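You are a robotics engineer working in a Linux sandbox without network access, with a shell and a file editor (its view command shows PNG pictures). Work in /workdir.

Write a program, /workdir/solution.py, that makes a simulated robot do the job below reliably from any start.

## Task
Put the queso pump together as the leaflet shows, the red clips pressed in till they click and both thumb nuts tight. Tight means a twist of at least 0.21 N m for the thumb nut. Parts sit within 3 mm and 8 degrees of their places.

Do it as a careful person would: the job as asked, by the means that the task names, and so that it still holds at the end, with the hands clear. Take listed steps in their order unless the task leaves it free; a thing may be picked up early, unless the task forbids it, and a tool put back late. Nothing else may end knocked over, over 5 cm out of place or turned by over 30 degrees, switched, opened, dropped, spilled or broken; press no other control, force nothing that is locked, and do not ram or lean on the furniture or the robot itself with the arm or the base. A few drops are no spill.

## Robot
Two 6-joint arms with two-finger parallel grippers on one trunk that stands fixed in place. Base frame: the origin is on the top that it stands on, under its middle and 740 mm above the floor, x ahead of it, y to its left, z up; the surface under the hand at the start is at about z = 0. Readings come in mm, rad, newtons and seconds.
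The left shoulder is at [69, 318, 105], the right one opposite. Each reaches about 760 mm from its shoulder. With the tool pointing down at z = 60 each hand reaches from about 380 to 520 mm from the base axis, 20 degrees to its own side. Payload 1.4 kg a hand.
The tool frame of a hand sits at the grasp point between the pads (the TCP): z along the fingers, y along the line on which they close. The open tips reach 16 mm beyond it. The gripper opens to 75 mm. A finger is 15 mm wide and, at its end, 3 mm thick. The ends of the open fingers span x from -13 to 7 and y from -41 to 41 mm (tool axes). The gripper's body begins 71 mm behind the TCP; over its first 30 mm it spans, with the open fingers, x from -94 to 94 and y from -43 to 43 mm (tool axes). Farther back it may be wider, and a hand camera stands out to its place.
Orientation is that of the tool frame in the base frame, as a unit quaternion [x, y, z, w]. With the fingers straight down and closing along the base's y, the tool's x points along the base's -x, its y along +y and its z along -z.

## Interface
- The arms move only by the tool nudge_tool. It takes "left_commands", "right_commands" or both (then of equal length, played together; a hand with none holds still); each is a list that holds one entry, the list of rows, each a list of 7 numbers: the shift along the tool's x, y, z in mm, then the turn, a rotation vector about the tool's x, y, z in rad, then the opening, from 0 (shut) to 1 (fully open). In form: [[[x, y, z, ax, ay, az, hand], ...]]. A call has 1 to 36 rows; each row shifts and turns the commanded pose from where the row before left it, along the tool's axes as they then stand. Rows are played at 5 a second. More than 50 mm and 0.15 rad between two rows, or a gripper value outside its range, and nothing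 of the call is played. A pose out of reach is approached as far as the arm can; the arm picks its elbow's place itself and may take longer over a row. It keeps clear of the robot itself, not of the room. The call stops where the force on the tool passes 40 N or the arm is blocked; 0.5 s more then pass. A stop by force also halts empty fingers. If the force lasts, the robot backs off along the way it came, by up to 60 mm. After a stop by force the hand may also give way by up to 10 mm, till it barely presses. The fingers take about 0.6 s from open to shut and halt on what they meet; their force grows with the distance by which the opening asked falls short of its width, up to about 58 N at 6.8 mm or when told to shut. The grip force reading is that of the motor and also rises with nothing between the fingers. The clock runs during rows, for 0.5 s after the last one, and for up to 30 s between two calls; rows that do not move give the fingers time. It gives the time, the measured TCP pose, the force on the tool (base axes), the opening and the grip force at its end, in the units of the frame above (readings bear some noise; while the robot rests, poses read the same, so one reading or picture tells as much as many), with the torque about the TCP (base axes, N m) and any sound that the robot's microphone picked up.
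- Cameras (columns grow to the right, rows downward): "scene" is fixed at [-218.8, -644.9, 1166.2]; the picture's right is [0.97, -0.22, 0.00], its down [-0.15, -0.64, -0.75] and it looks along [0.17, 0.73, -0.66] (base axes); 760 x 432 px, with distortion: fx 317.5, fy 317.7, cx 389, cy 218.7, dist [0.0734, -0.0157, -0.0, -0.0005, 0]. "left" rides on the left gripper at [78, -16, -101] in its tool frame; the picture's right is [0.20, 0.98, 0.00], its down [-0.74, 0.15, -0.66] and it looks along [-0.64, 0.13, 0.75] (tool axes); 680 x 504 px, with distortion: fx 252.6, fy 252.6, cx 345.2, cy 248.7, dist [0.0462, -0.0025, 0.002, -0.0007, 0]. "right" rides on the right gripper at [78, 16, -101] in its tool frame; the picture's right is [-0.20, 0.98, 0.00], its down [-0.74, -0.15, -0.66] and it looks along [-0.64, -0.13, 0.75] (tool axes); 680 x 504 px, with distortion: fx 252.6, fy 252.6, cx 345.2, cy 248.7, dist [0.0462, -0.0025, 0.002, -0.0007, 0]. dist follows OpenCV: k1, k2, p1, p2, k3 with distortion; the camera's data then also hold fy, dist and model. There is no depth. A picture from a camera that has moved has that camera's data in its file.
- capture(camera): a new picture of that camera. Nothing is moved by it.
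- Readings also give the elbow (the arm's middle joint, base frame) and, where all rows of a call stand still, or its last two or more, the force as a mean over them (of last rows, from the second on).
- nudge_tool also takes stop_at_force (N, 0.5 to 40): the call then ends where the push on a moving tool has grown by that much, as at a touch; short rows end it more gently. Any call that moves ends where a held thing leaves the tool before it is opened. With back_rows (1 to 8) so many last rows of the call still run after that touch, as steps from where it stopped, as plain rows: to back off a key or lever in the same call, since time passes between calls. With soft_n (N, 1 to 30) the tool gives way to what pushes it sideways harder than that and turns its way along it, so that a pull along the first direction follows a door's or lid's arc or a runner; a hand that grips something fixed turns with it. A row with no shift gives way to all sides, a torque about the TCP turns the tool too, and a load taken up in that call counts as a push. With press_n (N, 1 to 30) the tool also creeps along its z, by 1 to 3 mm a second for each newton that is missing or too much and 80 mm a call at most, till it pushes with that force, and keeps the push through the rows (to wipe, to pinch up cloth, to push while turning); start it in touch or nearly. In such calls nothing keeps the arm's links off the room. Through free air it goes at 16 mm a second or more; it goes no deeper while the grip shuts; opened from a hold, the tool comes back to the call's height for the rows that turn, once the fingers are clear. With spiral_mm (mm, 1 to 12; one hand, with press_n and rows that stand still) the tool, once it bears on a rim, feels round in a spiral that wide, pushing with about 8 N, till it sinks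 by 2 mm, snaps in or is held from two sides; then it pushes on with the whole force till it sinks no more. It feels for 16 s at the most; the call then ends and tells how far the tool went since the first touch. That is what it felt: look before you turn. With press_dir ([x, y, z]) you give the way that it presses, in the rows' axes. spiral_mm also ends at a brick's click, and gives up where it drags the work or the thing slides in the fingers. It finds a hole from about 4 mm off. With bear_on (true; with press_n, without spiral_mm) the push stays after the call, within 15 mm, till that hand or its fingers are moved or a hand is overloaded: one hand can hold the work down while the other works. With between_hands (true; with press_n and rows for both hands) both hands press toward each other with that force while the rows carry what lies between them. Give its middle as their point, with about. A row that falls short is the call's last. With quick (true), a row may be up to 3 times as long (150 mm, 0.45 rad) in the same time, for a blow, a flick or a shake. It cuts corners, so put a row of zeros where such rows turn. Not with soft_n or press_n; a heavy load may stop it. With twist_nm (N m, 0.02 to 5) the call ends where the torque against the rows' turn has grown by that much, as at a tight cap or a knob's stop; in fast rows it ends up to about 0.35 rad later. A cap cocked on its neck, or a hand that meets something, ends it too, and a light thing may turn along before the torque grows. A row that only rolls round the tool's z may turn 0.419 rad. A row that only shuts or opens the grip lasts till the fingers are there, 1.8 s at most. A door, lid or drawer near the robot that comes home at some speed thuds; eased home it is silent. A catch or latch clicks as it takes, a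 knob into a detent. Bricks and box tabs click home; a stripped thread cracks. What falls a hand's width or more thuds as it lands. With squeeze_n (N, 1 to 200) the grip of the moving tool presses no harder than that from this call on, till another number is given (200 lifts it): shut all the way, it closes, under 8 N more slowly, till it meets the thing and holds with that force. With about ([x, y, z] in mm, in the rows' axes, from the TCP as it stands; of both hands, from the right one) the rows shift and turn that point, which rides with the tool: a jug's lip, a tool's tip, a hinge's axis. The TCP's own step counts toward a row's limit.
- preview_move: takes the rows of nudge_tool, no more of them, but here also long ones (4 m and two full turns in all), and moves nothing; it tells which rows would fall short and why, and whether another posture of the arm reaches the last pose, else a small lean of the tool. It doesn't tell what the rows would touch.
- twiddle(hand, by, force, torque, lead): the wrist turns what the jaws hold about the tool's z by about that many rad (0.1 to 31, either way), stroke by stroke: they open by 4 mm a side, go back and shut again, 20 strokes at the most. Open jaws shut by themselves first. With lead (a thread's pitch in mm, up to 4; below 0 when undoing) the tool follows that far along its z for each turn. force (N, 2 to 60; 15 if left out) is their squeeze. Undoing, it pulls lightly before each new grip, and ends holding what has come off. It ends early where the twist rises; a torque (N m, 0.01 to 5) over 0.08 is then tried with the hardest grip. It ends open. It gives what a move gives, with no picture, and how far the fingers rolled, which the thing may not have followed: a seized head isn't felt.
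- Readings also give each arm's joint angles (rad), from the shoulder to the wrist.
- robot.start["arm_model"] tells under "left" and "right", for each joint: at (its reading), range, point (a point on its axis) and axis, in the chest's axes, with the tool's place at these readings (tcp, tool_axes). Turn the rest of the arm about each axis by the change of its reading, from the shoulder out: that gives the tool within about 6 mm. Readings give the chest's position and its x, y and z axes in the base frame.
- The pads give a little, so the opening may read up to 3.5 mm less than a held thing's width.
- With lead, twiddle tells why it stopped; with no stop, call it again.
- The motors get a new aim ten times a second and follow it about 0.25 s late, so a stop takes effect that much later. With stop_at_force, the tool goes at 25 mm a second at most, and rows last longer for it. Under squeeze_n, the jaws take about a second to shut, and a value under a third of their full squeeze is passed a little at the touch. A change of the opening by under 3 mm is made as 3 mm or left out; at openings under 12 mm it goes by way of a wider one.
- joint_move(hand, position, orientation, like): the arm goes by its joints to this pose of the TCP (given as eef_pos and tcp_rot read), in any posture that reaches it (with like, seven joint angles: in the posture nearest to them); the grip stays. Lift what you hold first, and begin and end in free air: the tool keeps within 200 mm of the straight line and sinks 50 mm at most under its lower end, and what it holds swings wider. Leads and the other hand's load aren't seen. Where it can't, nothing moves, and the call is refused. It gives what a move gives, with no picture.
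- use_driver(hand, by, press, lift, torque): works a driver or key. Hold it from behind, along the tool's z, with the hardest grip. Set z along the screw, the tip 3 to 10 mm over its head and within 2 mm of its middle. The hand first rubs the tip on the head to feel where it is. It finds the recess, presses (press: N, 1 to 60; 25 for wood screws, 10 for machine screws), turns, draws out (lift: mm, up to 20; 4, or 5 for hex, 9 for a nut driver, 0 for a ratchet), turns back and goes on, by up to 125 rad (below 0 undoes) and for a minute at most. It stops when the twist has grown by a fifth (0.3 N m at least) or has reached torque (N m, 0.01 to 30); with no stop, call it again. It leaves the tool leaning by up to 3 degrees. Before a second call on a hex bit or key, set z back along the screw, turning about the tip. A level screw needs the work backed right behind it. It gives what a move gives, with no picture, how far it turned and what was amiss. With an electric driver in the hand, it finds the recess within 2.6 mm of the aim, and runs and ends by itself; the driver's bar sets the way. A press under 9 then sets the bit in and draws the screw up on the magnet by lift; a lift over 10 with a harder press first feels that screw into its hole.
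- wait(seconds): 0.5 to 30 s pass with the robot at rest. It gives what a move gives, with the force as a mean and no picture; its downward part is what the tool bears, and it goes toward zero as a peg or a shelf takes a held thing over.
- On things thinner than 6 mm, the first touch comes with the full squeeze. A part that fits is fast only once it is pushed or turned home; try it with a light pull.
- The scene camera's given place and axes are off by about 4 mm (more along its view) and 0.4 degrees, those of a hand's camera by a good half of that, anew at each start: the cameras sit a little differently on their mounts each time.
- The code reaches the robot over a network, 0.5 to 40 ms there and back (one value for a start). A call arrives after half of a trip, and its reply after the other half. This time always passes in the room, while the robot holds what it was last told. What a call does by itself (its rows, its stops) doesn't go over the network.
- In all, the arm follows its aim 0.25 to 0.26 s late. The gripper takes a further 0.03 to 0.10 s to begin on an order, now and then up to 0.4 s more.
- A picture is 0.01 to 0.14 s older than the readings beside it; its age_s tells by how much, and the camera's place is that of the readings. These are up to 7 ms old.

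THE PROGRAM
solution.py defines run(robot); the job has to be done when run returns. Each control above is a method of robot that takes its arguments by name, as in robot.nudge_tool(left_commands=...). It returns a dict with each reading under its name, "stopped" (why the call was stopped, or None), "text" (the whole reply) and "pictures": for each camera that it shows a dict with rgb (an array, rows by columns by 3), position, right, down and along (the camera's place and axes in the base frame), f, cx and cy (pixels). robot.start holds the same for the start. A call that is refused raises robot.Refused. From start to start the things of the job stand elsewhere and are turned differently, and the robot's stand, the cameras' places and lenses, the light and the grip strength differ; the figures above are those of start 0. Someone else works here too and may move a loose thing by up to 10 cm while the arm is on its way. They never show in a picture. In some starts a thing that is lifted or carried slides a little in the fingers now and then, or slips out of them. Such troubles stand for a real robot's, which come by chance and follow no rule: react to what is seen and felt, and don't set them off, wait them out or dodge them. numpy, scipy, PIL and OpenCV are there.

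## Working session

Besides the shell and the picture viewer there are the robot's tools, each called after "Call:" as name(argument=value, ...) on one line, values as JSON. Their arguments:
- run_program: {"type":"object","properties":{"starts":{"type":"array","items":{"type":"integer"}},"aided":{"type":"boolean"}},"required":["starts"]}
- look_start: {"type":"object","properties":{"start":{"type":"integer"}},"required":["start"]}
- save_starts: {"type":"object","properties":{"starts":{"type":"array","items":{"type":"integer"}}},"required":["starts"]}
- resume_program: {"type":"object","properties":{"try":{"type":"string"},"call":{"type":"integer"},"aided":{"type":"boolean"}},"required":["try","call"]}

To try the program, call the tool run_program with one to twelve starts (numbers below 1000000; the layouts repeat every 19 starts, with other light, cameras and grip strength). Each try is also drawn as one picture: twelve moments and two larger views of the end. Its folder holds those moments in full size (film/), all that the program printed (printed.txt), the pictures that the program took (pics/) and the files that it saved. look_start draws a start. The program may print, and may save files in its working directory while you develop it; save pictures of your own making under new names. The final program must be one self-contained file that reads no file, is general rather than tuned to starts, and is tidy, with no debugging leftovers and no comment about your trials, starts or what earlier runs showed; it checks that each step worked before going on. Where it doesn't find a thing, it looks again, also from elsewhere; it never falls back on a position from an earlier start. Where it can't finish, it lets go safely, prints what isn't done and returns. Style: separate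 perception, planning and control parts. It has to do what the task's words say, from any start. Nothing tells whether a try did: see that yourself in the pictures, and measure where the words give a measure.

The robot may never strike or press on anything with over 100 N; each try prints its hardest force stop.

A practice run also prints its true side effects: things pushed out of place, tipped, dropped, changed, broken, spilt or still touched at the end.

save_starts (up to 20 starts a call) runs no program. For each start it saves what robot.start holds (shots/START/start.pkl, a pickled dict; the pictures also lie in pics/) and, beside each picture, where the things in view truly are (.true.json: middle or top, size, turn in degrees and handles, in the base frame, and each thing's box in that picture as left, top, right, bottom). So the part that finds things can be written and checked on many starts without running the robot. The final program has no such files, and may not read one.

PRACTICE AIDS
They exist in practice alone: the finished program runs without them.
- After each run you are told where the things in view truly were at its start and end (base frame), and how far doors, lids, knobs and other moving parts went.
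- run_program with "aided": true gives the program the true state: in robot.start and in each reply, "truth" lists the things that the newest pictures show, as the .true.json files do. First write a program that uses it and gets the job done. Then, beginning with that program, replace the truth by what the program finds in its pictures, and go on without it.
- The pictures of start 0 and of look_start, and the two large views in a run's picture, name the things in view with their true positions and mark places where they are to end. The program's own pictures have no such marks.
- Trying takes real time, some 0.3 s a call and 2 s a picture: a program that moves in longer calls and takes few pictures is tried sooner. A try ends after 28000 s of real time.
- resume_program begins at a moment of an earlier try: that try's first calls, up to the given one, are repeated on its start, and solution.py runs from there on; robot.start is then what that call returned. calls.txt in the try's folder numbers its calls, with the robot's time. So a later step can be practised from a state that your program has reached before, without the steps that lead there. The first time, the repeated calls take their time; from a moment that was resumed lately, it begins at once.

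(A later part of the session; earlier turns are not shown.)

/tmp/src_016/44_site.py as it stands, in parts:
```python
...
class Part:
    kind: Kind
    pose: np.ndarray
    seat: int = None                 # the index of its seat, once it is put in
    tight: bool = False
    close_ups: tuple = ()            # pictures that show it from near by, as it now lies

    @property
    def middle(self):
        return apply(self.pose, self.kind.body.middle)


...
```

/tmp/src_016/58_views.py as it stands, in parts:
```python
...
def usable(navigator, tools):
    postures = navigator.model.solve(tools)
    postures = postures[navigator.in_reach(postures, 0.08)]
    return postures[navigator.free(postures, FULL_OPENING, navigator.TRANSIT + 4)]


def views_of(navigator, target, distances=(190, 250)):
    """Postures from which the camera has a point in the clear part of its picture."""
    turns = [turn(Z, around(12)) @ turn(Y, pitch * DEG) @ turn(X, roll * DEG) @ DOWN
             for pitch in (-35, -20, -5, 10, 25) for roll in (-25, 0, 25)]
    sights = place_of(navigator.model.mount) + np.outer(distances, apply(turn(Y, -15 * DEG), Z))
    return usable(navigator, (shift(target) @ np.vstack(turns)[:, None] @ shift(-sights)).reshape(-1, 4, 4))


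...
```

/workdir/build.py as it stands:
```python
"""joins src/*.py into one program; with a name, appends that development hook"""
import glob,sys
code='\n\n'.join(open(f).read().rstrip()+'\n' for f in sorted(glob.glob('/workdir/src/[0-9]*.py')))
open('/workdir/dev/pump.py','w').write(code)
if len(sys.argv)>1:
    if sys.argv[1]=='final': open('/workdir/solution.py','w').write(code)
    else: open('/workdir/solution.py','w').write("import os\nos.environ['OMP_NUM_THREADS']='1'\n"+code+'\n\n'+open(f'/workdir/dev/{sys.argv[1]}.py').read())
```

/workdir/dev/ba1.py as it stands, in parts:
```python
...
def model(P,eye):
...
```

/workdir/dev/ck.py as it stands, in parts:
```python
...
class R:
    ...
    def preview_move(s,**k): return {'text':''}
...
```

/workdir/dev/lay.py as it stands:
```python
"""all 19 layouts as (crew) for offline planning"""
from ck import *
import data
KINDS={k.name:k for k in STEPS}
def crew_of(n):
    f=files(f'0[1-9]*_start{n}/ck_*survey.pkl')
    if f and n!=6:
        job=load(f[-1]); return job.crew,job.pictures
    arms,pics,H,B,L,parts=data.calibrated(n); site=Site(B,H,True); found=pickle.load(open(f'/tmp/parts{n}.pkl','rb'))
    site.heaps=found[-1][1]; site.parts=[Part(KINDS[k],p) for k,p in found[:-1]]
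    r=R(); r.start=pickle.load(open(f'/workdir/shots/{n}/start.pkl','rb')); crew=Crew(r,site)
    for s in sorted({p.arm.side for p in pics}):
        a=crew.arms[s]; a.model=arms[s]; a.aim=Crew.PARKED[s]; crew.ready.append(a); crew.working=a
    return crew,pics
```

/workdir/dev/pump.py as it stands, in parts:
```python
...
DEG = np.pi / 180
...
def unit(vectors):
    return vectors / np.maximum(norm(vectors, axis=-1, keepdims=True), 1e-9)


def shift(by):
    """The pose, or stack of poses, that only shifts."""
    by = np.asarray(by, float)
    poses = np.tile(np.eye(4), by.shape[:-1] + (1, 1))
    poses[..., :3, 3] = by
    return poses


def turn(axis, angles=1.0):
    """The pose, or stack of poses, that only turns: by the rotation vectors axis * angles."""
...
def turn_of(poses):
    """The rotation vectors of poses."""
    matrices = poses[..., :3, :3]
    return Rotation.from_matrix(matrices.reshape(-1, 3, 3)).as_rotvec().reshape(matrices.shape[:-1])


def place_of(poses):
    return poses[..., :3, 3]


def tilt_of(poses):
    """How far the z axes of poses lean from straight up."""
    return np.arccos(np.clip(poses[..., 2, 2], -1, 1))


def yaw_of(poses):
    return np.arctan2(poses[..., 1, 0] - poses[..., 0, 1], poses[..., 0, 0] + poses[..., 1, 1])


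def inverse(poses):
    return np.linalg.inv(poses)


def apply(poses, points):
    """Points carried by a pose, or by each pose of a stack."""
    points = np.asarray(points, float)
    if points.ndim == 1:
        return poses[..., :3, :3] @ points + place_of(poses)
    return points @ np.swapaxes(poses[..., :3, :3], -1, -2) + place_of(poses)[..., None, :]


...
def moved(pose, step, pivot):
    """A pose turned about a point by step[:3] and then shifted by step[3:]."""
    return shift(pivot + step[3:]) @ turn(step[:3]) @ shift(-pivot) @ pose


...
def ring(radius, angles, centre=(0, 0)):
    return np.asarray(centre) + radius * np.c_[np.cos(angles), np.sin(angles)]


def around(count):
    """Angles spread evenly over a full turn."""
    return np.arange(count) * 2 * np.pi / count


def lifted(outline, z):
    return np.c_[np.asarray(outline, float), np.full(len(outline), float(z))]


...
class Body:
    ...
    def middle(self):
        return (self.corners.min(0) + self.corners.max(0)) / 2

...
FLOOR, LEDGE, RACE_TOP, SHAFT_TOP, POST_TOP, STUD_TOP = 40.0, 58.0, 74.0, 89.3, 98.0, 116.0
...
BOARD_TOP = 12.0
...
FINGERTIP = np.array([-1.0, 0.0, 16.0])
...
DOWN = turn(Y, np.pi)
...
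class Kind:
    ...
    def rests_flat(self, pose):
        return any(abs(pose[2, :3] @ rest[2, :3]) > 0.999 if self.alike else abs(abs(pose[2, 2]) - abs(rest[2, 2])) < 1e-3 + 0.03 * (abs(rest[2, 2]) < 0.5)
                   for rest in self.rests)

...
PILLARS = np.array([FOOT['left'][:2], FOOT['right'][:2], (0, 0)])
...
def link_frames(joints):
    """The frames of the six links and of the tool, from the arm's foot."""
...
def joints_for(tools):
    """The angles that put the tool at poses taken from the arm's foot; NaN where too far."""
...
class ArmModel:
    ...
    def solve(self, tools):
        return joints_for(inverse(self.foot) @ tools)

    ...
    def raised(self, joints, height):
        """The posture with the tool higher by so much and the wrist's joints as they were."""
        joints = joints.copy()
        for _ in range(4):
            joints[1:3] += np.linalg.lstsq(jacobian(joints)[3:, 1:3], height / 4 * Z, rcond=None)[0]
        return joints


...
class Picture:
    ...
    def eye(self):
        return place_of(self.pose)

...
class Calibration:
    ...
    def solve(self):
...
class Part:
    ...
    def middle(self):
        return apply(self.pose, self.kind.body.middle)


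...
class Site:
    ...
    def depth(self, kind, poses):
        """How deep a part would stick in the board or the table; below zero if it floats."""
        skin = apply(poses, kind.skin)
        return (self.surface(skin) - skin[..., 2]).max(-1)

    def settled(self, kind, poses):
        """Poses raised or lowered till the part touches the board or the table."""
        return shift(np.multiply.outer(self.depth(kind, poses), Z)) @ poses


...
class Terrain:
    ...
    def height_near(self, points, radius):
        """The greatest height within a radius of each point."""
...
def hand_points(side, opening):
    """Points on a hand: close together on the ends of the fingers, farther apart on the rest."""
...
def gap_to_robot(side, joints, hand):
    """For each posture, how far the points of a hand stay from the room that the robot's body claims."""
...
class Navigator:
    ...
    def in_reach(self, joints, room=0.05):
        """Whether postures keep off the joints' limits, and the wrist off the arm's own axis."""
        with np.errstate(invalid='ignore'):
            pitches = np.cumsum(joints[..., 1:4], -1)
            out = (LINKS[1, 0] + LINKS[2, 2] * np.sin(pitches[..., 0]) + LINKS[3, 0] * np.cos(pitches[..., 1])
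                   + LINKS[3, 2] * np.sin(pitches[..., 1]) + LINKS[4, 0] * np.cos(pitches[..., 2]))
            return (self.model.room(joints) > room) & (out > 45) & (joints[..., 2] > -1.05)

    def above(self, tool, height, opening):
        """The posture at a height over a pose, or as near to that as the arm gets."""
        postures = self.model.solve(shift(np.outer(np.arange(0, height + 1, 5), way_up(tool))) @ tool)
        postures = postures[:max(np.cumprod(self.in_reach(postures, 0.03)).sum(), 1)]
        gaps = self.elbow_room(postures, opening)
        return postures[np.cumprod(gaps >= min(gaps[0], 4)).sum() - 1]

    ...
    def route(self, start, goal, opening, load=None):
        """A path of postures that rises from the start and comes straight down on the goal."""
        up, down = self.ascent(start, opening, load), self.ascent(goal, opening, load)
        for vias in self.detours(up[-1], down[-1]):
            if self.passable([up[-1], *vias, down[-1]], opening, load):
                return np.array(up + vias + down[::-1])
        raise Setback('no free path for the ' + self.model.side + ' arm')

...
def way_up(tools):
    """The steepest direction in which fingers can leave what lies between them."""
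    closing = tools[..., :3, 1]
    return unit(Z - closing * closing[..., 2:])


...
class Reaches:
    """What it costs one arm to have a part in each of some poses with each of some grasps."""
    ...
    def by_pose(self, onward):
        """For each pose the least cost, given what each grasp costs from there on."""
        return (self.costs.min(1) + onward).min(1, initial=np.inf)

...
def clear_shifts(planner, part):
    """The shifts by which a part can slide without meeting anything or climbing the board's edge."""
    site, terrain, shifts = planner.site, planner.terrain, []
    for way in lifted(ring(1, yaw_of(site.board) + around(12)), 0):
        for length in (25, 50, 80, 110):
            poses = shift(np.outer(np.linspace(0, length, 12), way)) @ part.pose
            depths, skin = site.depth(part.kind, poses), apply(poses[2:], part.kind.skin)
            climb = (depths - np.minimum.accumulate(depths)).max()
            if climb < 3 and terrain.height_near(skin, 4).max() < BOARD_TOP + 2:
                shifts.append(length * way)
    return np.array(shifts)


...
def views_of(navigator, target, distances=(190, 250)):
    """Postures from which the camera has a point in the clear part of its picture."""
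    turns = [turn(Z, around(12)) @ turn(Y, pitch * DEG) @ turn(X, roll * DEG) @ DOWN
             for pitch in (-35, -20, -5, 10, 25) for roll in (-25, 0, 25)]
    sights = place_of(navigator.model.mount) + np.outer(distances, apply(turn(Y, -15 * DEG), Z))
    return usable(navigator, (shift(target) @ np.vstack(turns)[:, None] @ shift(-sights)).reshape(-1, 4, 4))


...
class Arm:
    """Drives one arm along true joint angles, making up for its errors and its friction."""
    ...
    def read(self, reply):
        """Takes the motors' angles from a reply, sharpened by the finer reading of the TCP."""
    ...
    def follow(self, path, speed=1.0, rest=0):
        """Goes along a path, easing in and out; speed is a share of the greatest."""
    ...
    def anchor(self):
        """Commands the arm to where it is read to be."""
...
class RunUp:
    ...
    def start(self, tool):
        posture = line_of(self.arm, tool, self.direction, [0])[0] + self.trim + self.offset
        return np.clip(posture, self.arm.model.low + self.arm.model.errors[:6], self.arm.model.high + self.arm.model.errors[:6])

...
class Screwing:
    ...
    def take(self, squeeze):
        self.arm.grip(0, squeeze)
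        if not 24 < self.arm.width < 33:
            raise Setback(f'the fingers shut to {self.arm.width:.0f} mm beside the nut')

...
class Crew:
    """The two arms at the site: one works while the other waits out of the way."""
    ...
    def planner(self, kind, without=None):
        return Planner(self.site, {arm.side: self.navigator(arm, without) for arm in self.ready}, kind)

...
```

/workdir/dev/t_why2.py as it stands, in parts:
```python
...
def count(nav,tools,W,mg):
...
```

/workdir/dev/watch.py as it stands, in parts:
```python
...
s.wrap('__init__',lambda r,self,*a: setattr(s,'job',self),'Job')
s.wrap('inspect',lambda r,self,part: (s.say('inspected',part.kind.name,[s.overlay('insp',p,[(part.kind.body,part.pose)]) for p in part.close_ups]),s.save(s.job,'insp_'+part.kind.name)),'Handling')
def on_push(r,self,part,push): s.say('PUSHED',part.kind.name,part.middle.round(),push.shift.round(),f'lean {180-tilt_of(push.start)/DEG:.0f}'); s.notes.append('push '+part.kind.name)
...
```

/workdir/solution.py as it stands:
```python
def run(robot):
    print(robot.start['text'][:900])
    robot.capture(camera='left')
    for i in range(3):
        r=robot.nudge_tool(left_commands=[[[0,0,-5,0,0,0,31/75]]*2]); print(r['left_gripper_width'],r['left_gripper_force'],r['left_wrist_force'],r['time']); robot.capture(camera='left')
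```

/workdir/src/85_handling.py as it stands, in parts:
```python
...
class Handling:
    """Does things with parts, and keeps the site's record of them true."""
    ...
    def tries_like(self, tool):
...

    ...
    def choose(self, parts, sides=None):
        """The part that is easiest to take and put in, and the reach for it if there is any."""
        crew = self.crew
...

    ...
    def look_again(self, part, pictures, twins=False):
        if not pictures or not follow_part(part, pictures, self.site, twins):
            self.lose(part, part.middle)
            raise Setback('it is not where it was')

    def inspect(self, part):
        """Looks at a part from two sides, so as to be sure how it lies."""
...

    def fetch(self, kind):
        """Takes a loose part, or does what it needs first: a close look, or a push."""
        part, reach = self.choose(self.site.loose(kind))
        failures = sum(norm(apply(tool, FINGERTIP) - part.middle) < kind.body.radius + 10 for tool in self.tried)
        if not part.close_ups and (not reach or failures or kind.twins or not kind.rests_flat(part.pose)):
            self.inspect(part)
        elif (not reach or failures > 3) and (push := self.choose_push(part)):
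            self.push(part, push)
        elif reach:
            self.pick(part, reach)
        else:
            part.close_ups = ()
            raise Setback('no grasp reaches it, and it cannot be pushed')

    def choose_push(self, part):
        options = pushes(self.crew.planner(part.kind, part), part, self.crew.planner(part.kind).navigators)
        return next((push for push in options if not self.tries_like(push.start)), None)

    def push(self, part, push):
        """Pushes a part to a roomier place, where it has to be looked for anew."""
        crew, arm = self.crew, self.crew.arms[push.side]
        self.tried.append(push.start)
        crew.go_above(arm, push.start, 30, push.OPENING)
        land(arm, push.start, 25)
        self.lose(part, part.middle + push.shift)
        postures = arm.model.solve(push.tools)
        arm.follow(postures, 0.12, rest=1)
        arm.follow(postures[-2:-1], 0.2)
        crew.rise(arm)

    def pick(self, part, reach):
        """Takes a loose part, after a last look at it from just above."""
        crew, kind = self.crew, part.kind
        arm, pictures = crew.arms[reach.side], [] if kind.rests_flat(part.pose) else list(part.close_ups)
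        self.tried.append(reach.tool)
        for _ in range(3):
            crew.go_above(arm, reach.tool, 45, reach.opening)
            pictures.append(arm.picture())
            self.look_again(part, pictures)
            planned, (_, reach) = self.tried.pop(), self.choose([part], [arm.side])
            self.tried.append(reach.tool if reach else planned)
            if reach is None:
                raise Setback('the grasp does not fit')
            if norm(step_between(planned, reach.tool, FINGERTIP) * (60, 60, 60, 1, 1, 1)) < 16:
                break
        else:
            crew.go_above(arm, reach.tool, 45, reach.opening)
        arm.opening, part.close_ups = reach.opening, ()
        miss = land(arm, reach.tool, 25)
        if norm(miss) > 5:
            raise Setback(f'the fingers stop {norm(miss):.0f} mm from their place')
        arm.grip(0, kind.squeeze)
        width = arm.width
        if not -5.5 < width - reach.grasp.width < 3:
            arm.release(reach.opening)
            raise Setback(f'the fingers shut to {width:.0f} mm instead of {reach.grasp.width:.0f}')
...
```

View /workdir/v.png

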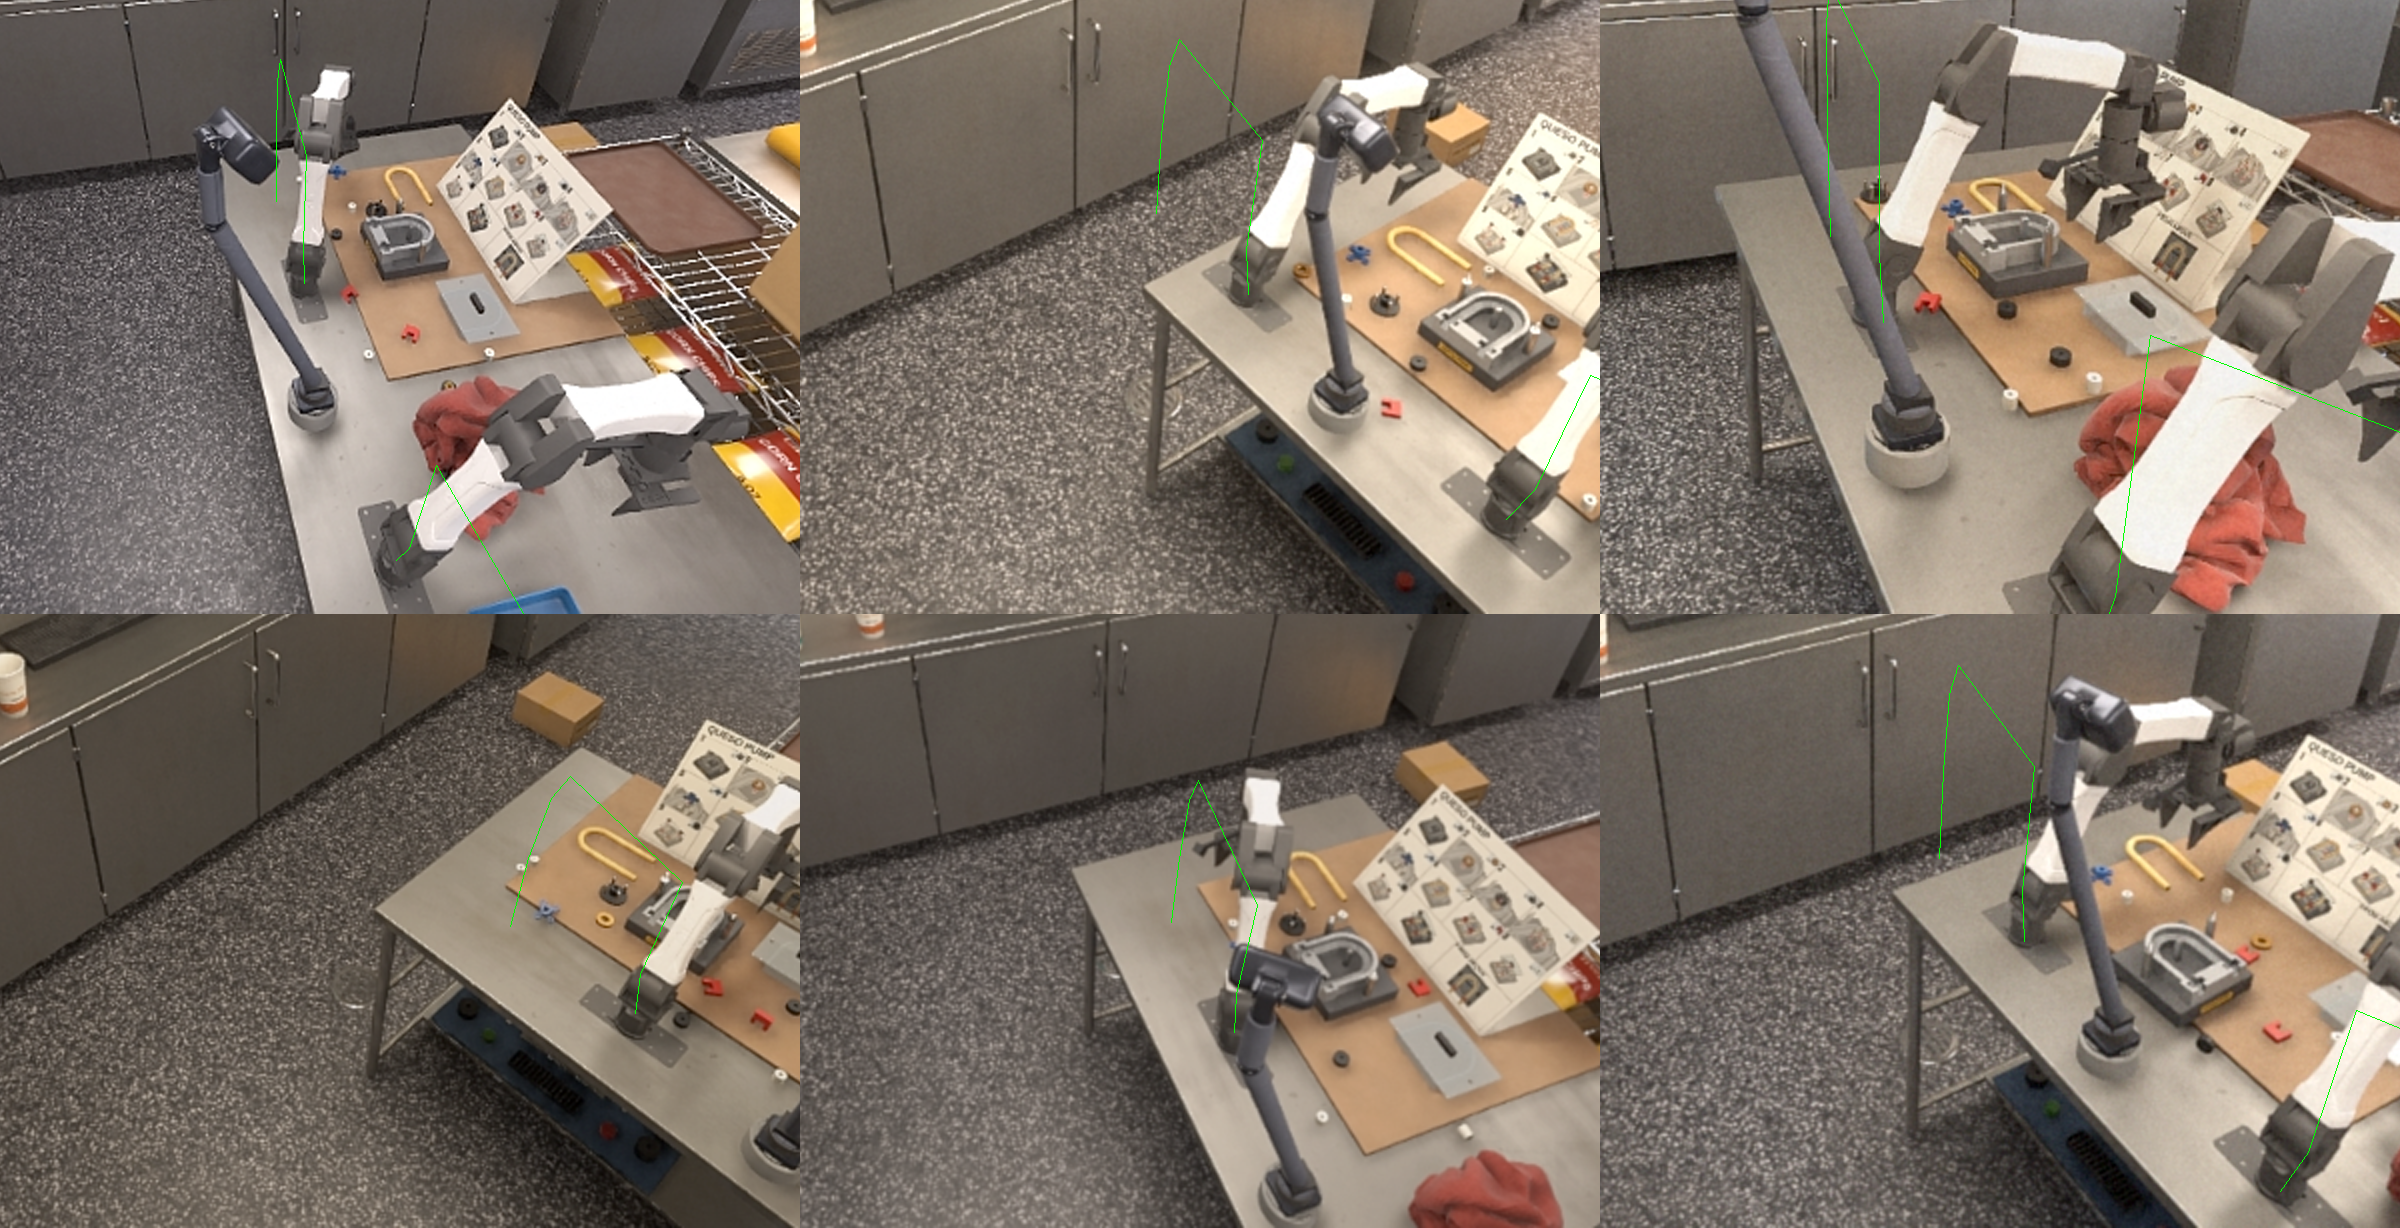

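```bash
cd /workdir; cat > src/56_pushing.py <<'E'
# ----------------------------------------------------------------------------------------------
# Planning: pushing a part out of a place where no grasp reaches it
# ----------------------------------------------------------------------------------------------

@dataclass
class Push:
    """An arm's fingertips start at a pose beside a part, run up to it, and move it by a shift."""
    cost: float
    side: str
    start: np.ndarray
    opening: float
    run_up: float
    shift: np.ndarray

    @property
    def tools(self):
        return shift(np.outer(np.linspace(0, 1, 7), self.shift + self.run_up * unit(self.shift))) @ self.start


def pushes(planner, part, beside, count=6):
    """Some good ways to push a part to where it is easier to take.

    The planner's terrain lacks the part; the navigators in beside have it in theirs.
    """
    shifts = clear_shifts(planner, part)
    if not len(shifts):
        return []
    yaws = np.array([0, -30, 30, 45] if part.kind.alike else [0]) * DEG
    ends = np.array([moved(part.pose, np.r_[yaw * Z, by], part.middle) for by in shifts for yaw in yaws])
    ends = planner.site.settled(part.kind, ends)
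    costs = np.min([Reaches(navigator, part.kind, ends, part.kind.grasps, 25, 40 * DEG).by_pose(0)
                    for navigator in planner.navigators.values()], axis=0)
    costs = np.minimum(costs, 6).reshape(-1, len(yaws)).mean(1) + norm(shifts, axis=1) / 150
    room = norm((part.middle + shifts)[:, None, :2] - PILLARS, axis=2).min(1)
    costs += np.maximum(160 - room, 0) / 20
    found = []
    for index in np.argsort(costs):
        options = [push_by(navigator, beside[side], part, shifts[index]) for side, navigator in planner.navigators.items()]
        found += [replace(push, cost=push.cost + costs[index]) for push in options if push]
        if len(found) >= count:
            break
    return found


def clear_shifts(planner, part):
    """The shifts by which a part can slide without meeting anything or climbing the board's edge."""
    site, terrain, shifts = planner.site, planner.terrain, []
    for way in lifted(ring(1, yaw_of(site.board) + around(24)), 0):
        for length in (25, 50, 80, 110, 140):
            poses = shift(np.outer(np.linspace(0, length, 12), way)) @ part.pose
            depths, skin = site.depth(part.kind, poses), apply(poses[2:], part.kind.skin)
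            climb = (depths - np.minimum.accumulate(depths)).max()
            if climb < 3 and terrain.height_near(skin, 2).max() < BOARD_TOP + 2:
                shifts.append(length * way)
    return np.array(shifts)


def push_by(navigator, beside, part, by):
    """The best push with which an arm can shift a part like this; None if there is none.

    It is best to push upright, with the fingertips a little apart and side by side.
    """
    way, skin = unit(by), apply(part.pose, part.kind.skin)
    in_line = skin[np.abs((skin - part.middle) @ np.cross(Z, way)) < 11]
    back = part.middle + ((in_line - part.middle) @ way).min() * way
    back[2] = navigator.terrain.height_near(back + np.outer(np.linspace(-15, norm(by), 20), way), 6).max() + 3
    if back[2] > in_line[:, 2].max() - 5:
        return None
    leans = turn(Z, around(18))[:, None] @ turn(Y, np.arange(10, 61, 10) * DEG) @ turn(Z, -around(18))[:, None]
    turns = (np.vstack([np.eye(4)[None], *leans])[:, None] @ turn(Z, around(24)) @ DOWN).reshape(-1, 4, 4)
    lean, in_file = np.pi - tilt_of(turns), np.abs(turns[:, :3, 1] @ way)
    run_ups = 16 + 6 * in_file + (in_line[:, 2].max() - back[2]) * np.maximum(turns[:, :3, 2] @ way / turns[:, 2, 2], 0)
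    starts = shift(back + np.outer(8 * np.sin(lean), Z) - np.outer(run_ups, way)) @ turns @ shift(-FINGERTIP)
    tools = shift(np.linspace(0, 1, 7)[:, None, None] * (by + np.outer(run_ups, way))) @ starts
    postures = navigator.model.solve(np.array([shift(25 * way_up(starts)) @ starts, *tools]))
    costs = (lean / (40 * DEG)) ** 2 + in_file + 0.04 / np.maximum(navigator.model.room(postures).min(0), 0.03)
    for opening, gap, cost in ((10, 5, 0.0), (6, 2, 1.0)):
        free = navigator.in_reach(postures).all(0)
        for index, station in enumerate(postures):
            free[free] = (beside if index < 2 else navigator).free(station[free], opening, gap, 0.5)
        if free.any():
            best = np.where(free, costs, np.inf).argmin()
            return Push(costs[best] + cost, navigator.model.side, starts[best], opening, run_ups[best], by)
    return None
E
python3 - <<'E'
def sub(f,a,b,n=1):
    s=open('src/'+f).read(); assert s.count(a)>=1,(f,a); open('src/'+f,'w').write(s.replace(a,b) if n==0 else s.replace(a,b,n))
f='85_handling.py'
sub(f,'''        return next((push for push in options if not self.tries_like(push.start)), None)
''','''        return min(options, key=lambda push: push.cost + 1.5 * self.tries_like(push.start), default=None)
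''')
sub(f,'push.OPENING','push.opening')
E
python3 build.py; cat > dev/t_push.py <<'E'
from lay import *
lean=lambda T:180-tilt_of(T)/DEG
for n in [int(a) for a in sys.argv[1:]]:
    crew,_=crew_of(n); site=crew.site
    for p in site.parts: p.pose=site.settled(p.kind,p.pose) if site.depth(p.kind,p.pose)>1 else p.pose
    main=list(crew.ready)
    for a in crew.arms.values():
        a.aim=Crew.PARKED[a.side]; a.width=75
        if a not in crew.ready: a.model.errors[9:12]=main[0].model.errors[9:12]; crew.ready.append(a)
    part=min(site.parts,key=lambda p:norm(p.middle[:2]-PILLARS[:2],axis=1).min()); t0=time.time()
    ps=sorted(pushes(crew.planner(part.kind,part),part,crew.planner(part.kind).navigators),key=lambda p:p.cost)
    print(n,part.kind.name,part.middle.round(),f'{time.time()-t0:.0f}s','views',[len(views_of(crew.navigator(crew.arms['right']),apply(site.housing,RACE_TOP*Z),(d,))) for d in (190,250,320)],[len(views_of(crew.navigator(a),part.middle,(d,))) for a in crew.arms.values() for d in (150,190,250)])
    for p in ps[:3]:
        nav=crew.navigator(crew.arms[p.side]); 
        try: nav.route(Crew.PARKED[p.side],nav.above(p.start,30,p.opening),p.opening); r=''
        except Setback: r='NOPATH'
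        print(f'   {p.side} c{p.cost:.1f} by{p.shift[:2].round()} lean{lean(p.start):.0f} z{p.start[:3,2].round(1)} y{p.start[:3,1].round(1)} tip{apply(p.start,FINGERTIP).round()} op{p.opening} run{p.run_up:.0f}',r,flush=True)
E
OMP_NUM_THREADS=1 python3 dev/t_push.py 0 2 4 7 10 11 13 14 16 18
```

```text
0 clip [166. 250.  14.] 4s views [0, 0, 0] [3, 8, 0, 3, 16, 16]
   left c1.1 by[ -28. -106.] lean10 z[-0.2 -0.1 -1. ] y[ 1.  -0.3 -0.1] tip[176. 287.  17.] op10 run16 
   left c1.3 by[ -36. -135.] lean10 z[-0.2 -0.1 -1. ] y[ 1.  -0.3 -0.1] tip[176. 287.  17.] op10 run16 
   left c1.4 by[-21. -77.] lean10 z[-0.2  0.1 -1. ] y[-1.   0.3  0.2] tip[176. 287.  17.] op10 run16 
2 nut [133. 228.   9.] 4s views [1, 4, 4] [0, 7, 0, 0, 7, 13]
   left c2.2 by[-21. -77.] lean20 z[-0.3  0.1 -0.9] y[ 0.9 -0.2 -0.3] tip[141. 258.   6.] op6 run17 
   left c2.2 by[ -29. -106.] lean20 z[-0.3  0.1 -0.9] y[ 0.9 -0.2 -0.3] tip[141. 258.   6.] op6 run17 
   right c3.0 by[-21. -77.] lean20 z[ 0.1  0.3 -0.9] y[-0.   0.9  0.3] tip[143. 268.   6.] op6 run27 
4 nut [154. 389.  14.] 4s views [0, 0, 0] [3, 18, 1, 0, 0, 0]
   left c0.7 by[-13.  48.] lean10 z[-0.1  0.1 -1. ] y[-1.  -0.3  0.1] tip[162. 360.  16.] op10 run16 
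   left c0.9 by[-40.  69.] lean10 z[-0.1  0.2 -1. ] y[-0.9 -0.5 -0. ] tip[170. 362.  16.] op10 run16 
   left c1.1 by[-55.  95.] lean10 z[-0.1  0.2 -1. ] y[-0.9 -0.5 -0. ] tip[170. 362.  16.] op10 run16 
7 roller [162. 250.   9.] 5s views [30, 27, 10] [1, 16, 0, 0, 11, 18]
   left c1.4 by[  0. -80.] lean20 z[-0.3  0.  -0.9] y[-0.9  0.3  0.3] tip[161. 277.   6.] op10 run18 
   left c1.6 by[   1. -110.] lean20 z[-0.3 -0.1 -0.9] y[-0.9  0.3  0.3] tip[161. 277.   6.] op10 run18 
   right c1.8 by[  0. -80.] lean40 z[-0.1  0.6 -0.8] y[-1.  -0.   0.1] tip[161. 288.   8.] op10 run29 
10 clip [140. 292.  12.] 4s views [0, 0, 0] [0, 2, 0, 0, 4, 8]
   left c3.8 by[   6. -140.] lean30 z[-0.4 -0.3 -0.9] y[ 0.9 -0.1 -0.4] tip[138. 331.   7.] op6 run17 
   left c4.3 by[   5. -110.] lean30 z[-0.4 -0.3 -0.9] y[ 0.9 -0.1 -0.4] tip[138. 331.   7.] op6 run17 
   left c6.1 by[  4. -80.] lean30 z[-0.4 -0.3 -0.9] y[ 0.9 -0.1 -0.4] tip[138. 331.   7.] op6 run17 
11 nut [117. 236.   9.] 3s views [0, 0, 0] [0, 6, 0, 0, 12, 14]
   left c1.6 by[  -1. -110.] lean30 z[-0.5  0.2 -0.9] y[ 0.9  0.  -0.5] tip[117. 270.   7.] op10 run19 
   left c1.7 by[ -0. -80.] lean30 z[-0.5  0.2 -0.9] y[ 0.9  0.  -0.5] tip[117. 270.   7.] op10 run19 
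   left c2.3 by[  -1. -140.] lean30 z[-0.5  0.2 -0.9] y[ 0.9  0.  -0.5] tip[117. 270.   7.] op10 run19 
13 clip [147. 349.  14.] 4s views [0, 0, 0] [0, 6, 0, 0, 0, 3]
   left c1.8 by[-29. 106.] lean10 z[-0.2  0.  -1. ] y[-1.  -0.3  0.2] tip[157. 312.  16.] op10 run16 
   left c2.4 by[-37. 135.] lean20 z[-0.2 -0.3 -0.9] y[-0.8 -0.5  0.3] tip[158. 308.  18.] op10 run20 
   left c3.0 by[-21.  77.] lean20 z[-0.2 -0.3 -0.9] y[ 0.8  0.5 -0.3] tip[158. 308.  18.] op10 run20 
14 clip [193. 349.  18.] 4s views [0, 0, 0] [0, 5, 1, 0, 0, 2]
   left c1.2 by[   1. -140.] lean0 z[ 0.  0. -1.] y[-1.  0.  0.] tip[192. 386.  16.] op10 run16 
   left c1.6 by[   1. -110.] lean0 z[ 0.  0. -1.] y[-1.  0.  0.] tip[192. 386.  16.] op10 run16 
   left c2.0 by[  1. -80.] lean0 z[ 0.  0. -1.] y[-1.  0.  0.] tip[192. 386.  16.] op10 run16 
16 roller [ 164. -278.   10.] 13s views [24, 19, 12] [0, 6, 12, 0, 16, 0]
   right c2.4 by[-35. 136.] lean20 z[-0.3 -0.1 -0.9] y[-0.9 -0.2  0.3] tip[ 171. -303.    6.] op6 run17 
   right c2.8 by[-28. 106.] lean20 z[-0.3 -0.1 -0.9] y[-0.9 -0.2  0.3] tip[ 171. -303.    6.] op6 run17 
   right c2.8 by[  1. 110.] lean30 z[-0.4  0.3 -0.9] y[-0.9 -0.1  0.4] tip[ 164. -304.    7.] op6 run16 
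18 clip [174. 359.  18.] 5s views [0, 0, 0] [1, 10, 0, 0, 0, 1]
   left c0.7 by[-21.  77.] lean0 z[-0.  0. -1.] y[-1.  -0.3  0. ] tip[184. 323.  16.] op10 run16 
   left c0.8 by[-0. 50.] lean0 z[ 0.  0. -1.] y[-1.  0.  0.] tip[174. 325.  16.] op10 run16 
   left c0.9 by[-0. 80.] lean0 z[ 0.  0. -1.] y[-1.  0.  0.] tip[174. 325.  16.] op10 run16 
```

```bash
cd /workdir; python3 - <<'E'
def sub(f,a,b,n=1):
    s=open('src/'+f).read(); assert s.count(a)>=1,(f,a); open('src/'+f,'w').write(s.replace(a,b) if n==0 else s.replace(a,b,n))
s=open('src/56_pushing.py').read()
a=s.index('@dataclass'); b=s.index('def pushes')
s=s[:a]+'''@dataclass
class Push:
    """An arm's fingertips go through some poses, from beside a part, and move it by a shift."""
    cost: float
    side: str
    tools: np.ndarray
    opening: float
    shift: np.ndarray


'''+s[b:]
a=s.index('    way, skin = unit(by)')
s=s[:a]+'''    way, skin = unit(by), apply(part.pose, part.kind.skin)
    in_line = skin[np.abs((skin - part.middle) @ np.cross(Z, way)) < 11]
    track = part.middle + np.outer(np.linspace(-16, norm(by), 9) + ((in_line - part.middle) @ way).min(), way)
    floor = np.maximum.accumulate(navigator.terrain.height_near(track, 10)[::-1])[::-1]
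    track[:, 2] = np.r_[floor[0], floor[:-1]] + 3
    overlap = in_line[:, 2].max() - track[0, 2]
    if overlap < 5:
        return None
    leans = turn(Z, around(18))[:, None] @ turn(Y, np.arange(10, 61, 10) * DEG) @ turn(Z, -around(18))[:, None]
    turns = (np.vstack([np.eye(4)[None], *leans])[:, None] @ turn(Z, around(24)) @ DOWN).reshape(-1, 4, 4)
    lean, in_file = np.pi - tilt_of(turns), np.abs(turns[:, :3, 1] @ way)
    farther_back = 6 * in_file + overlap * np.maximum(turns[:, :3, 2] @ way / -turns[:, 2, 2], 0)
    tools = shift(track[:, None] + np.outer(6 * np.sin(lean), Z)) @ turns @ shift(-FINGERTIP)
    tools[0] = shift(np.outer(-farther_back, way)) @ tools[0]
    postures = navigator.model.solve(np.array([shift(25 * way_up(tools[0])) @ tools[0], *tools]))
    costs = (lean / (40 * DEG)) ** 2 + in_file + 0.04 / np.maximum(navigator.model.room(postures).min(0), 0.03)
    costs += (track[-1, 2] > 8 > navigator.terrain.height_near(part.middle + by, 0)) * 3.0
    for opening, gap, cost in ((10, 4, 0.0), (6, 2, 1.0)):
        free = navigator.in_reach(postures).all(0)
        for index, station in enumerate(postures):
            free[free] = (beside if index < 2 else navigator).free(station[free], opening, gap, 0.5)
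        if free.any():
            best = np.where(free, costs, np.inf).argmin()
            return Push(costs[best] + cost, navigator.model.side, tools[:, best], opening, by)
    return None
'''
open('src/56_pushing.py','w').write(s)
f='85_handling.py'
sub(f,'push.start','push.tools[0]',0)
sub(f,'''        if not part.close_ups and (not reach or failures or kind.twins or not kind.rests_flat(part.pose)):
            self.inspect(part)
        elif (not reach or failures > 3) and (push := self.choose_push(part)):
''','''        awkward = not reach or reach.opening - reach.grasp.width < 6 or failures > 2
        if part.close_ups is None and (awkward or failures or kind.twins or not kind.rests_flat(part.pose)):
            self.inspect(part)
        elif awkward and (push := self.choose_push(part)):
''')
sub(f,'            part.close_ups = ()\n            raise','            part.close_ups = None\n            raise')
sub(f,'arm.opening, part.close_ups = reach.opening, ()','arm.opening, part.close_ups = reach.opening, None')
sub(f,'list(part.close_ups)','list(part.close_ups or ())')
sub(f,'if not pictures or not follow_part','if pictures and not follow_part')
sub('44_site.py',"close_ups: tuple = ()            # pictures that show it from near by, as it now lies","close_ups: list = None           # pictures from near by, if it has been inspected as it now lies")
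sub('58_views.py','''    sights = place_of(navigator.model.mount) + np.outer(distances, apply(turn(Y, -15 * DEG), Z))
    return usable(navigator, (shift(target) @ np.vstack(turns)[:, None] @ shift(-sights)).reshape(-1, 4, 4))
''','''    postures = np.zeros((0, 6))
    for aside in (0, 20, -20, 35, -35):
        if len(postures) < 25:
            sights = place_of(navigator.model.mount) + np.outer(distances, apply(turn(X, aside * DEG) @ turn(Y, -15 * DEG), Z))
            tools = shift(target) @ np.vstack(turns)[:, None] @ shift(-sights)
            postures = np.vstack([postures, usable(navigator, tools.reshape(-1, 4, 4))])
    return postures
''')
E
sed -i 's/push\.start/push.tools[0]/g; s/for p in part.close_ups\]/for p in part.close_ups or ()]/' dev/watch.py; python3 build.py; cat > dev/t_push.py <<'E'
from lay import *
lean=lambda T:180-tilt_of(T)/DEG
rng=np.random.default_rng(1)
for n in [int(a) for a in sys.argv[1:]]:
    crew,_=crew_of(n); site=crew.site
    for p in site.parts: p.pose=site.settled(p.kind,p.pose) if site.depth(p.kind,p.pose)>1 else p.pose
    for a in crew.arms.values(): a.aim=Crew.PARKED[a.side]; a.width=75
    part=min(site.parts,key=lambda p:norm(p.middle[:2]-PILLARS[:2],axis=1).min()); print(n,part.kind.name,part.middle.round())
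    for t in range(5):
        for a in crew.ready: a.model.errors[:6]=(a.model.USUAL+rng.normal(0,1,30)*a.model.SPREAD)[:6]
        h=Handling(crew); _,r=h.choose([part]); p=h.choose_push(part); arm=crew.ready[0]
        l=f'   err{(arm.model.errors[3:6]/DEG).round()} views {[len(views_of(crew.navigator(a),part.middle,(150,190,240,320))) for a in crew.ready]} pick {r and f"c{r.cost:.1f} s{r.opening-r.grasp.width:.0f}"}'
        if p:
            nav=crew.navigator(crew.arms[p.side]); T=p.tools[0]
            try: nav.route(Crew.PARKED[p.side],nav.above(T,30,p.opening),p.opening); r=''
            except Setback: r='NOPATH'
            l+=f' | {p.side[0]} c{p.cost:.1f} by{p.shift[:2].round()} lean{lean(T):.0f} tip{apply(T,FINGERTIP).round()} z{apply(p.tools,FINGERTIP)[[3,-1],2].round()} op{p.opening} {r}'
        print(l,flush=True)
E
OMP_NUM_THREADS=1 python3 dev/t_push.py 0 2 4 10 > /tmp/a.txt & OMP_NUM_THREADS=1 python3 dev/t_push.py 11 13 16 > /tmp/b.txt; wait; cat /tmp/a.txt /tmp/b.txt
```

```text
0 clip [166. 250.  14.]
   err[-4.  3.  1.] views [46] pick None | l c1.3 by[ -36. -135.] lean10 tip[176. 287.  16.] z[16.  4.] op10 
   err[6. 2. 2.] views [28] pick c11.5 s14 | l c1.2 by[ -70. -121.] lean10 tip[185. 284.  16.] z[16.  4.] op10 
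   err[-3.  1. -1.] views [45] pick None | l c1.3 by[ -36. -135.] lean10 tip[176. 287.  16.] z[16.  4.] op10 
   err[-1.  3. -7.] views [70] pick None | l c1.2 by[ -70. -121.] lean10 tip[186. 285.  16.] z[16.  4.] op10 
   err[ 2.  8. -3.] views [63] pick c11.7 s14 | l c1.3 by[ -36. -135.] lean10 tip[176. 287.  16.] z[16.  4.] op10 
2 nut [133. 228.   9.]
   err[-3. -1.  5.] views [53] pick None
   err[ 9.  3. -3.] views [33] pick None | l c2.2 by[-21. -77.] lean20 tip[140. 258.   5.] z[5. 5.] op6 
   err[-2. -0. -4.] views [33] pick None | l c2.2 by[-21. -77.] lean20 tip[140. 258.   5.] z[5. 5.] op6 
   err[-5.  5. -2.] views [39] pick None
   err[ 9. -2. -2.] views [32] pick None | l c2.2 by[-21. -77.] lean20 tip[140. 258.   5.] z[5. 5.] op6 
4 nut [154. 389.  14.]
   err[-2.  0. -1.] views [76] pick c16.4 s5 | l c1.0 by[-40.  69.] lean10 tip[170. 362.  16.] z[16.  4.] op10 
   err[-4.  2. -0.] views [58] pick c16.6 s5 | l c1.0 by[-40.  69.] lean10 tip[170. 362.  16.] z[16.  4.] op10 
   err[-0.  0.  4.] views [82] pick c16.3 s5 | l c0.9 by[-40.  69.] lean10 tip[171. 360.  16.] z[16.  4.] op10 
   err[-1. -1. -5.] views [25] pick c8.5 s7 | l c0.9 by[-40.  69.] lean10 tip[170. 362.  16.] z[16.  4.] op10 
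   err[ 2.  1. -1.] views [28] pick c10.2 s7 | l c0.9 by[-40.  69.] lean10 tip[171. 360.  16.] z[16.  4.] op10 
10 clip [140. 292.  12.]
   err[-1. -2. -1.] views [69] pick None | l c11.4 by[  8. -24.] lean30 tip[127. 333.   6.] z[6. 6.] op6 
   err[ 1.  8. -0.] views [29] pick None | l c3.1 by[   6. -140.] lean20 tip[138. 333.   5.] z[5. 5.] op6 
   err[-4. -2. -0.] views [51] pick None | l c10.9 by[-1. 25.] lean30 tip[142. 244.   6.] z[6. 6.] op10 
   err[ 2. -0.  3.] views [28] pick None | l c10.1 by[  8. -24.] lean30 tip[127. 333.   6.] z[6. 6.] op6 
   err[ 3.  0. -6.] views [29] pick None | l c3.5 by[   5. -110.] lean20 tip[138. 331.   5.] z[5. 5.] op6 
11 nut [117. 236.   9.]
   err[-4.  3.  1.] views [42] pick None
   err[6. 2. 2.] views [28] pick None | l c2.6 by[  -1. -110.] lean30 tip[117. 267.   6.] z[6. 6.] op6 
   err[-3.  1. -1.] views [40] pick None
   err[-1.  3. -7.] views [39] pick None | l c13.0 by[ 0. 25.] lean40 tip[117. 205.   7.] z[7. 7.] op6 
   err[ 2.  8. -3.] views [30] pick None
13 clip [147. 349.  14.]
   err[-3. -1.  5.] views [62] pick None | l c3.2 by[-29. 106.] lean20 tip[157. 312.  17.] z[17.  5.] op6 
   err[ 9.  3. -3.] views [42] pick None | l c2.0 by[-37. 135.] lean10 tip[157. 312.  16.] z[16.  4.] op10 
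   err[-2. -0. -4.] views [25] pick None | l c3.2 by[-29. 106.] lean20 tip[157. 312.  17.] z[17.  5.] op6 
   err[-5.  5. -2.] views [52] pick None | l c3.3 by[-29. 106.] lean20 tip[157. 312.  17.] z[17.  5.] op6 
   err[ 9. -2. -2.] views [39] pick None | l c2.0 by[-37. 135.] lean10 tip[157. 312.  16.] z[16.  4.] op10 
16 roller [ 164. -278.   10.]
   err[-2.  0. -1.] views [26, 29] pick None | r c3.3 by[-35. 136.] lean30 tip[ 172. -308.    6.] z[6. 6.] op6 
   err[-0.  0.  4.] views [26, 32] pick c10.0 s5 | r c3.0 by[-35. 136.] lean30 tip[ 172. -308.    6.] z[6. 6.] op6 
   err[ 2.  1. -1.] views [26, 25] pick None | r c3.0 by[-35. 136.] lean30 tip[ 172. -308.    6.] z[6. 6.] op6 
   err[ 1.  8. -0.] views [26, 33] pick c10.1 s5 | r c5.0 by[ 13. -48.] lean30 tip[ 158. -253.    6.] z[6. 6.] op6 
   err[ 2. -0.  3.] views [26, 44] pick c10.0 s5 | r c2.3 by[  1. 110.] lean20 tip[ 164. -304.    5.] z[5. 5.] op6 
```

```bash
cd /workdir; cat > dev/h_prev.py <<'E'
import pickle
def run(robot):
    seed=int(abs(robot.start['pictures']['scene']['position'][0])); rng=np.random.default_rng(seed)
    a=Arm(robot,'left'); m=a.model; out=[]
    a.follow([m.raised(a.aim,90)]); a.anchor()
    for swing,opening in ((0,6),(-.7,6),(.7,10),(-.6,40)):
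        a.opening=opening; q0=joints_for(turn(Z,swing)@shift((190,0,175))@DOWN); a.follow([q0],rest=3); T0=link_frames(a.command)[6]; n=0
        ends,rest=hand_points('left',opening); pts=np.vstack([ends[::12],rest[::2]])
        while n<200:
            r=rng.uniform(45,115); w=swing+rng.uniform(-.6,.6); way=rng.uniform(0,7)
            T=shift((r*np.cos(w),r*np.sin(w),rng.uniform(0,25)))@turn(Z,way)@turn(Y,rng.uniform(0,.9))@turn(Z,rng.uniform(0,7))@DOWN@shift(-FINGERTIP)
            q=joints_for(T)
            if not m.room(q)>.03: continue
            d=gap_to_robot('left',q[None],pts)[0]
            if not -25<d<4: continue
            S=inverse(T0)@T; n+=1
            try: r=robot.preview_move(left_commands=[[[*map(float,place_of(S)),*map(float,turn_of(S)),opening/75]]]); out.append((T0,T,opening,r['text']))
            except robot.Refused as e: out.append((T0,T,opening,'REFUSED '+str(e)))
    pickle.dump(out,open('prev.pkl','wb'))
    print(len(out))
E
python3 build.py h_prev
```

```text
(no output)
```

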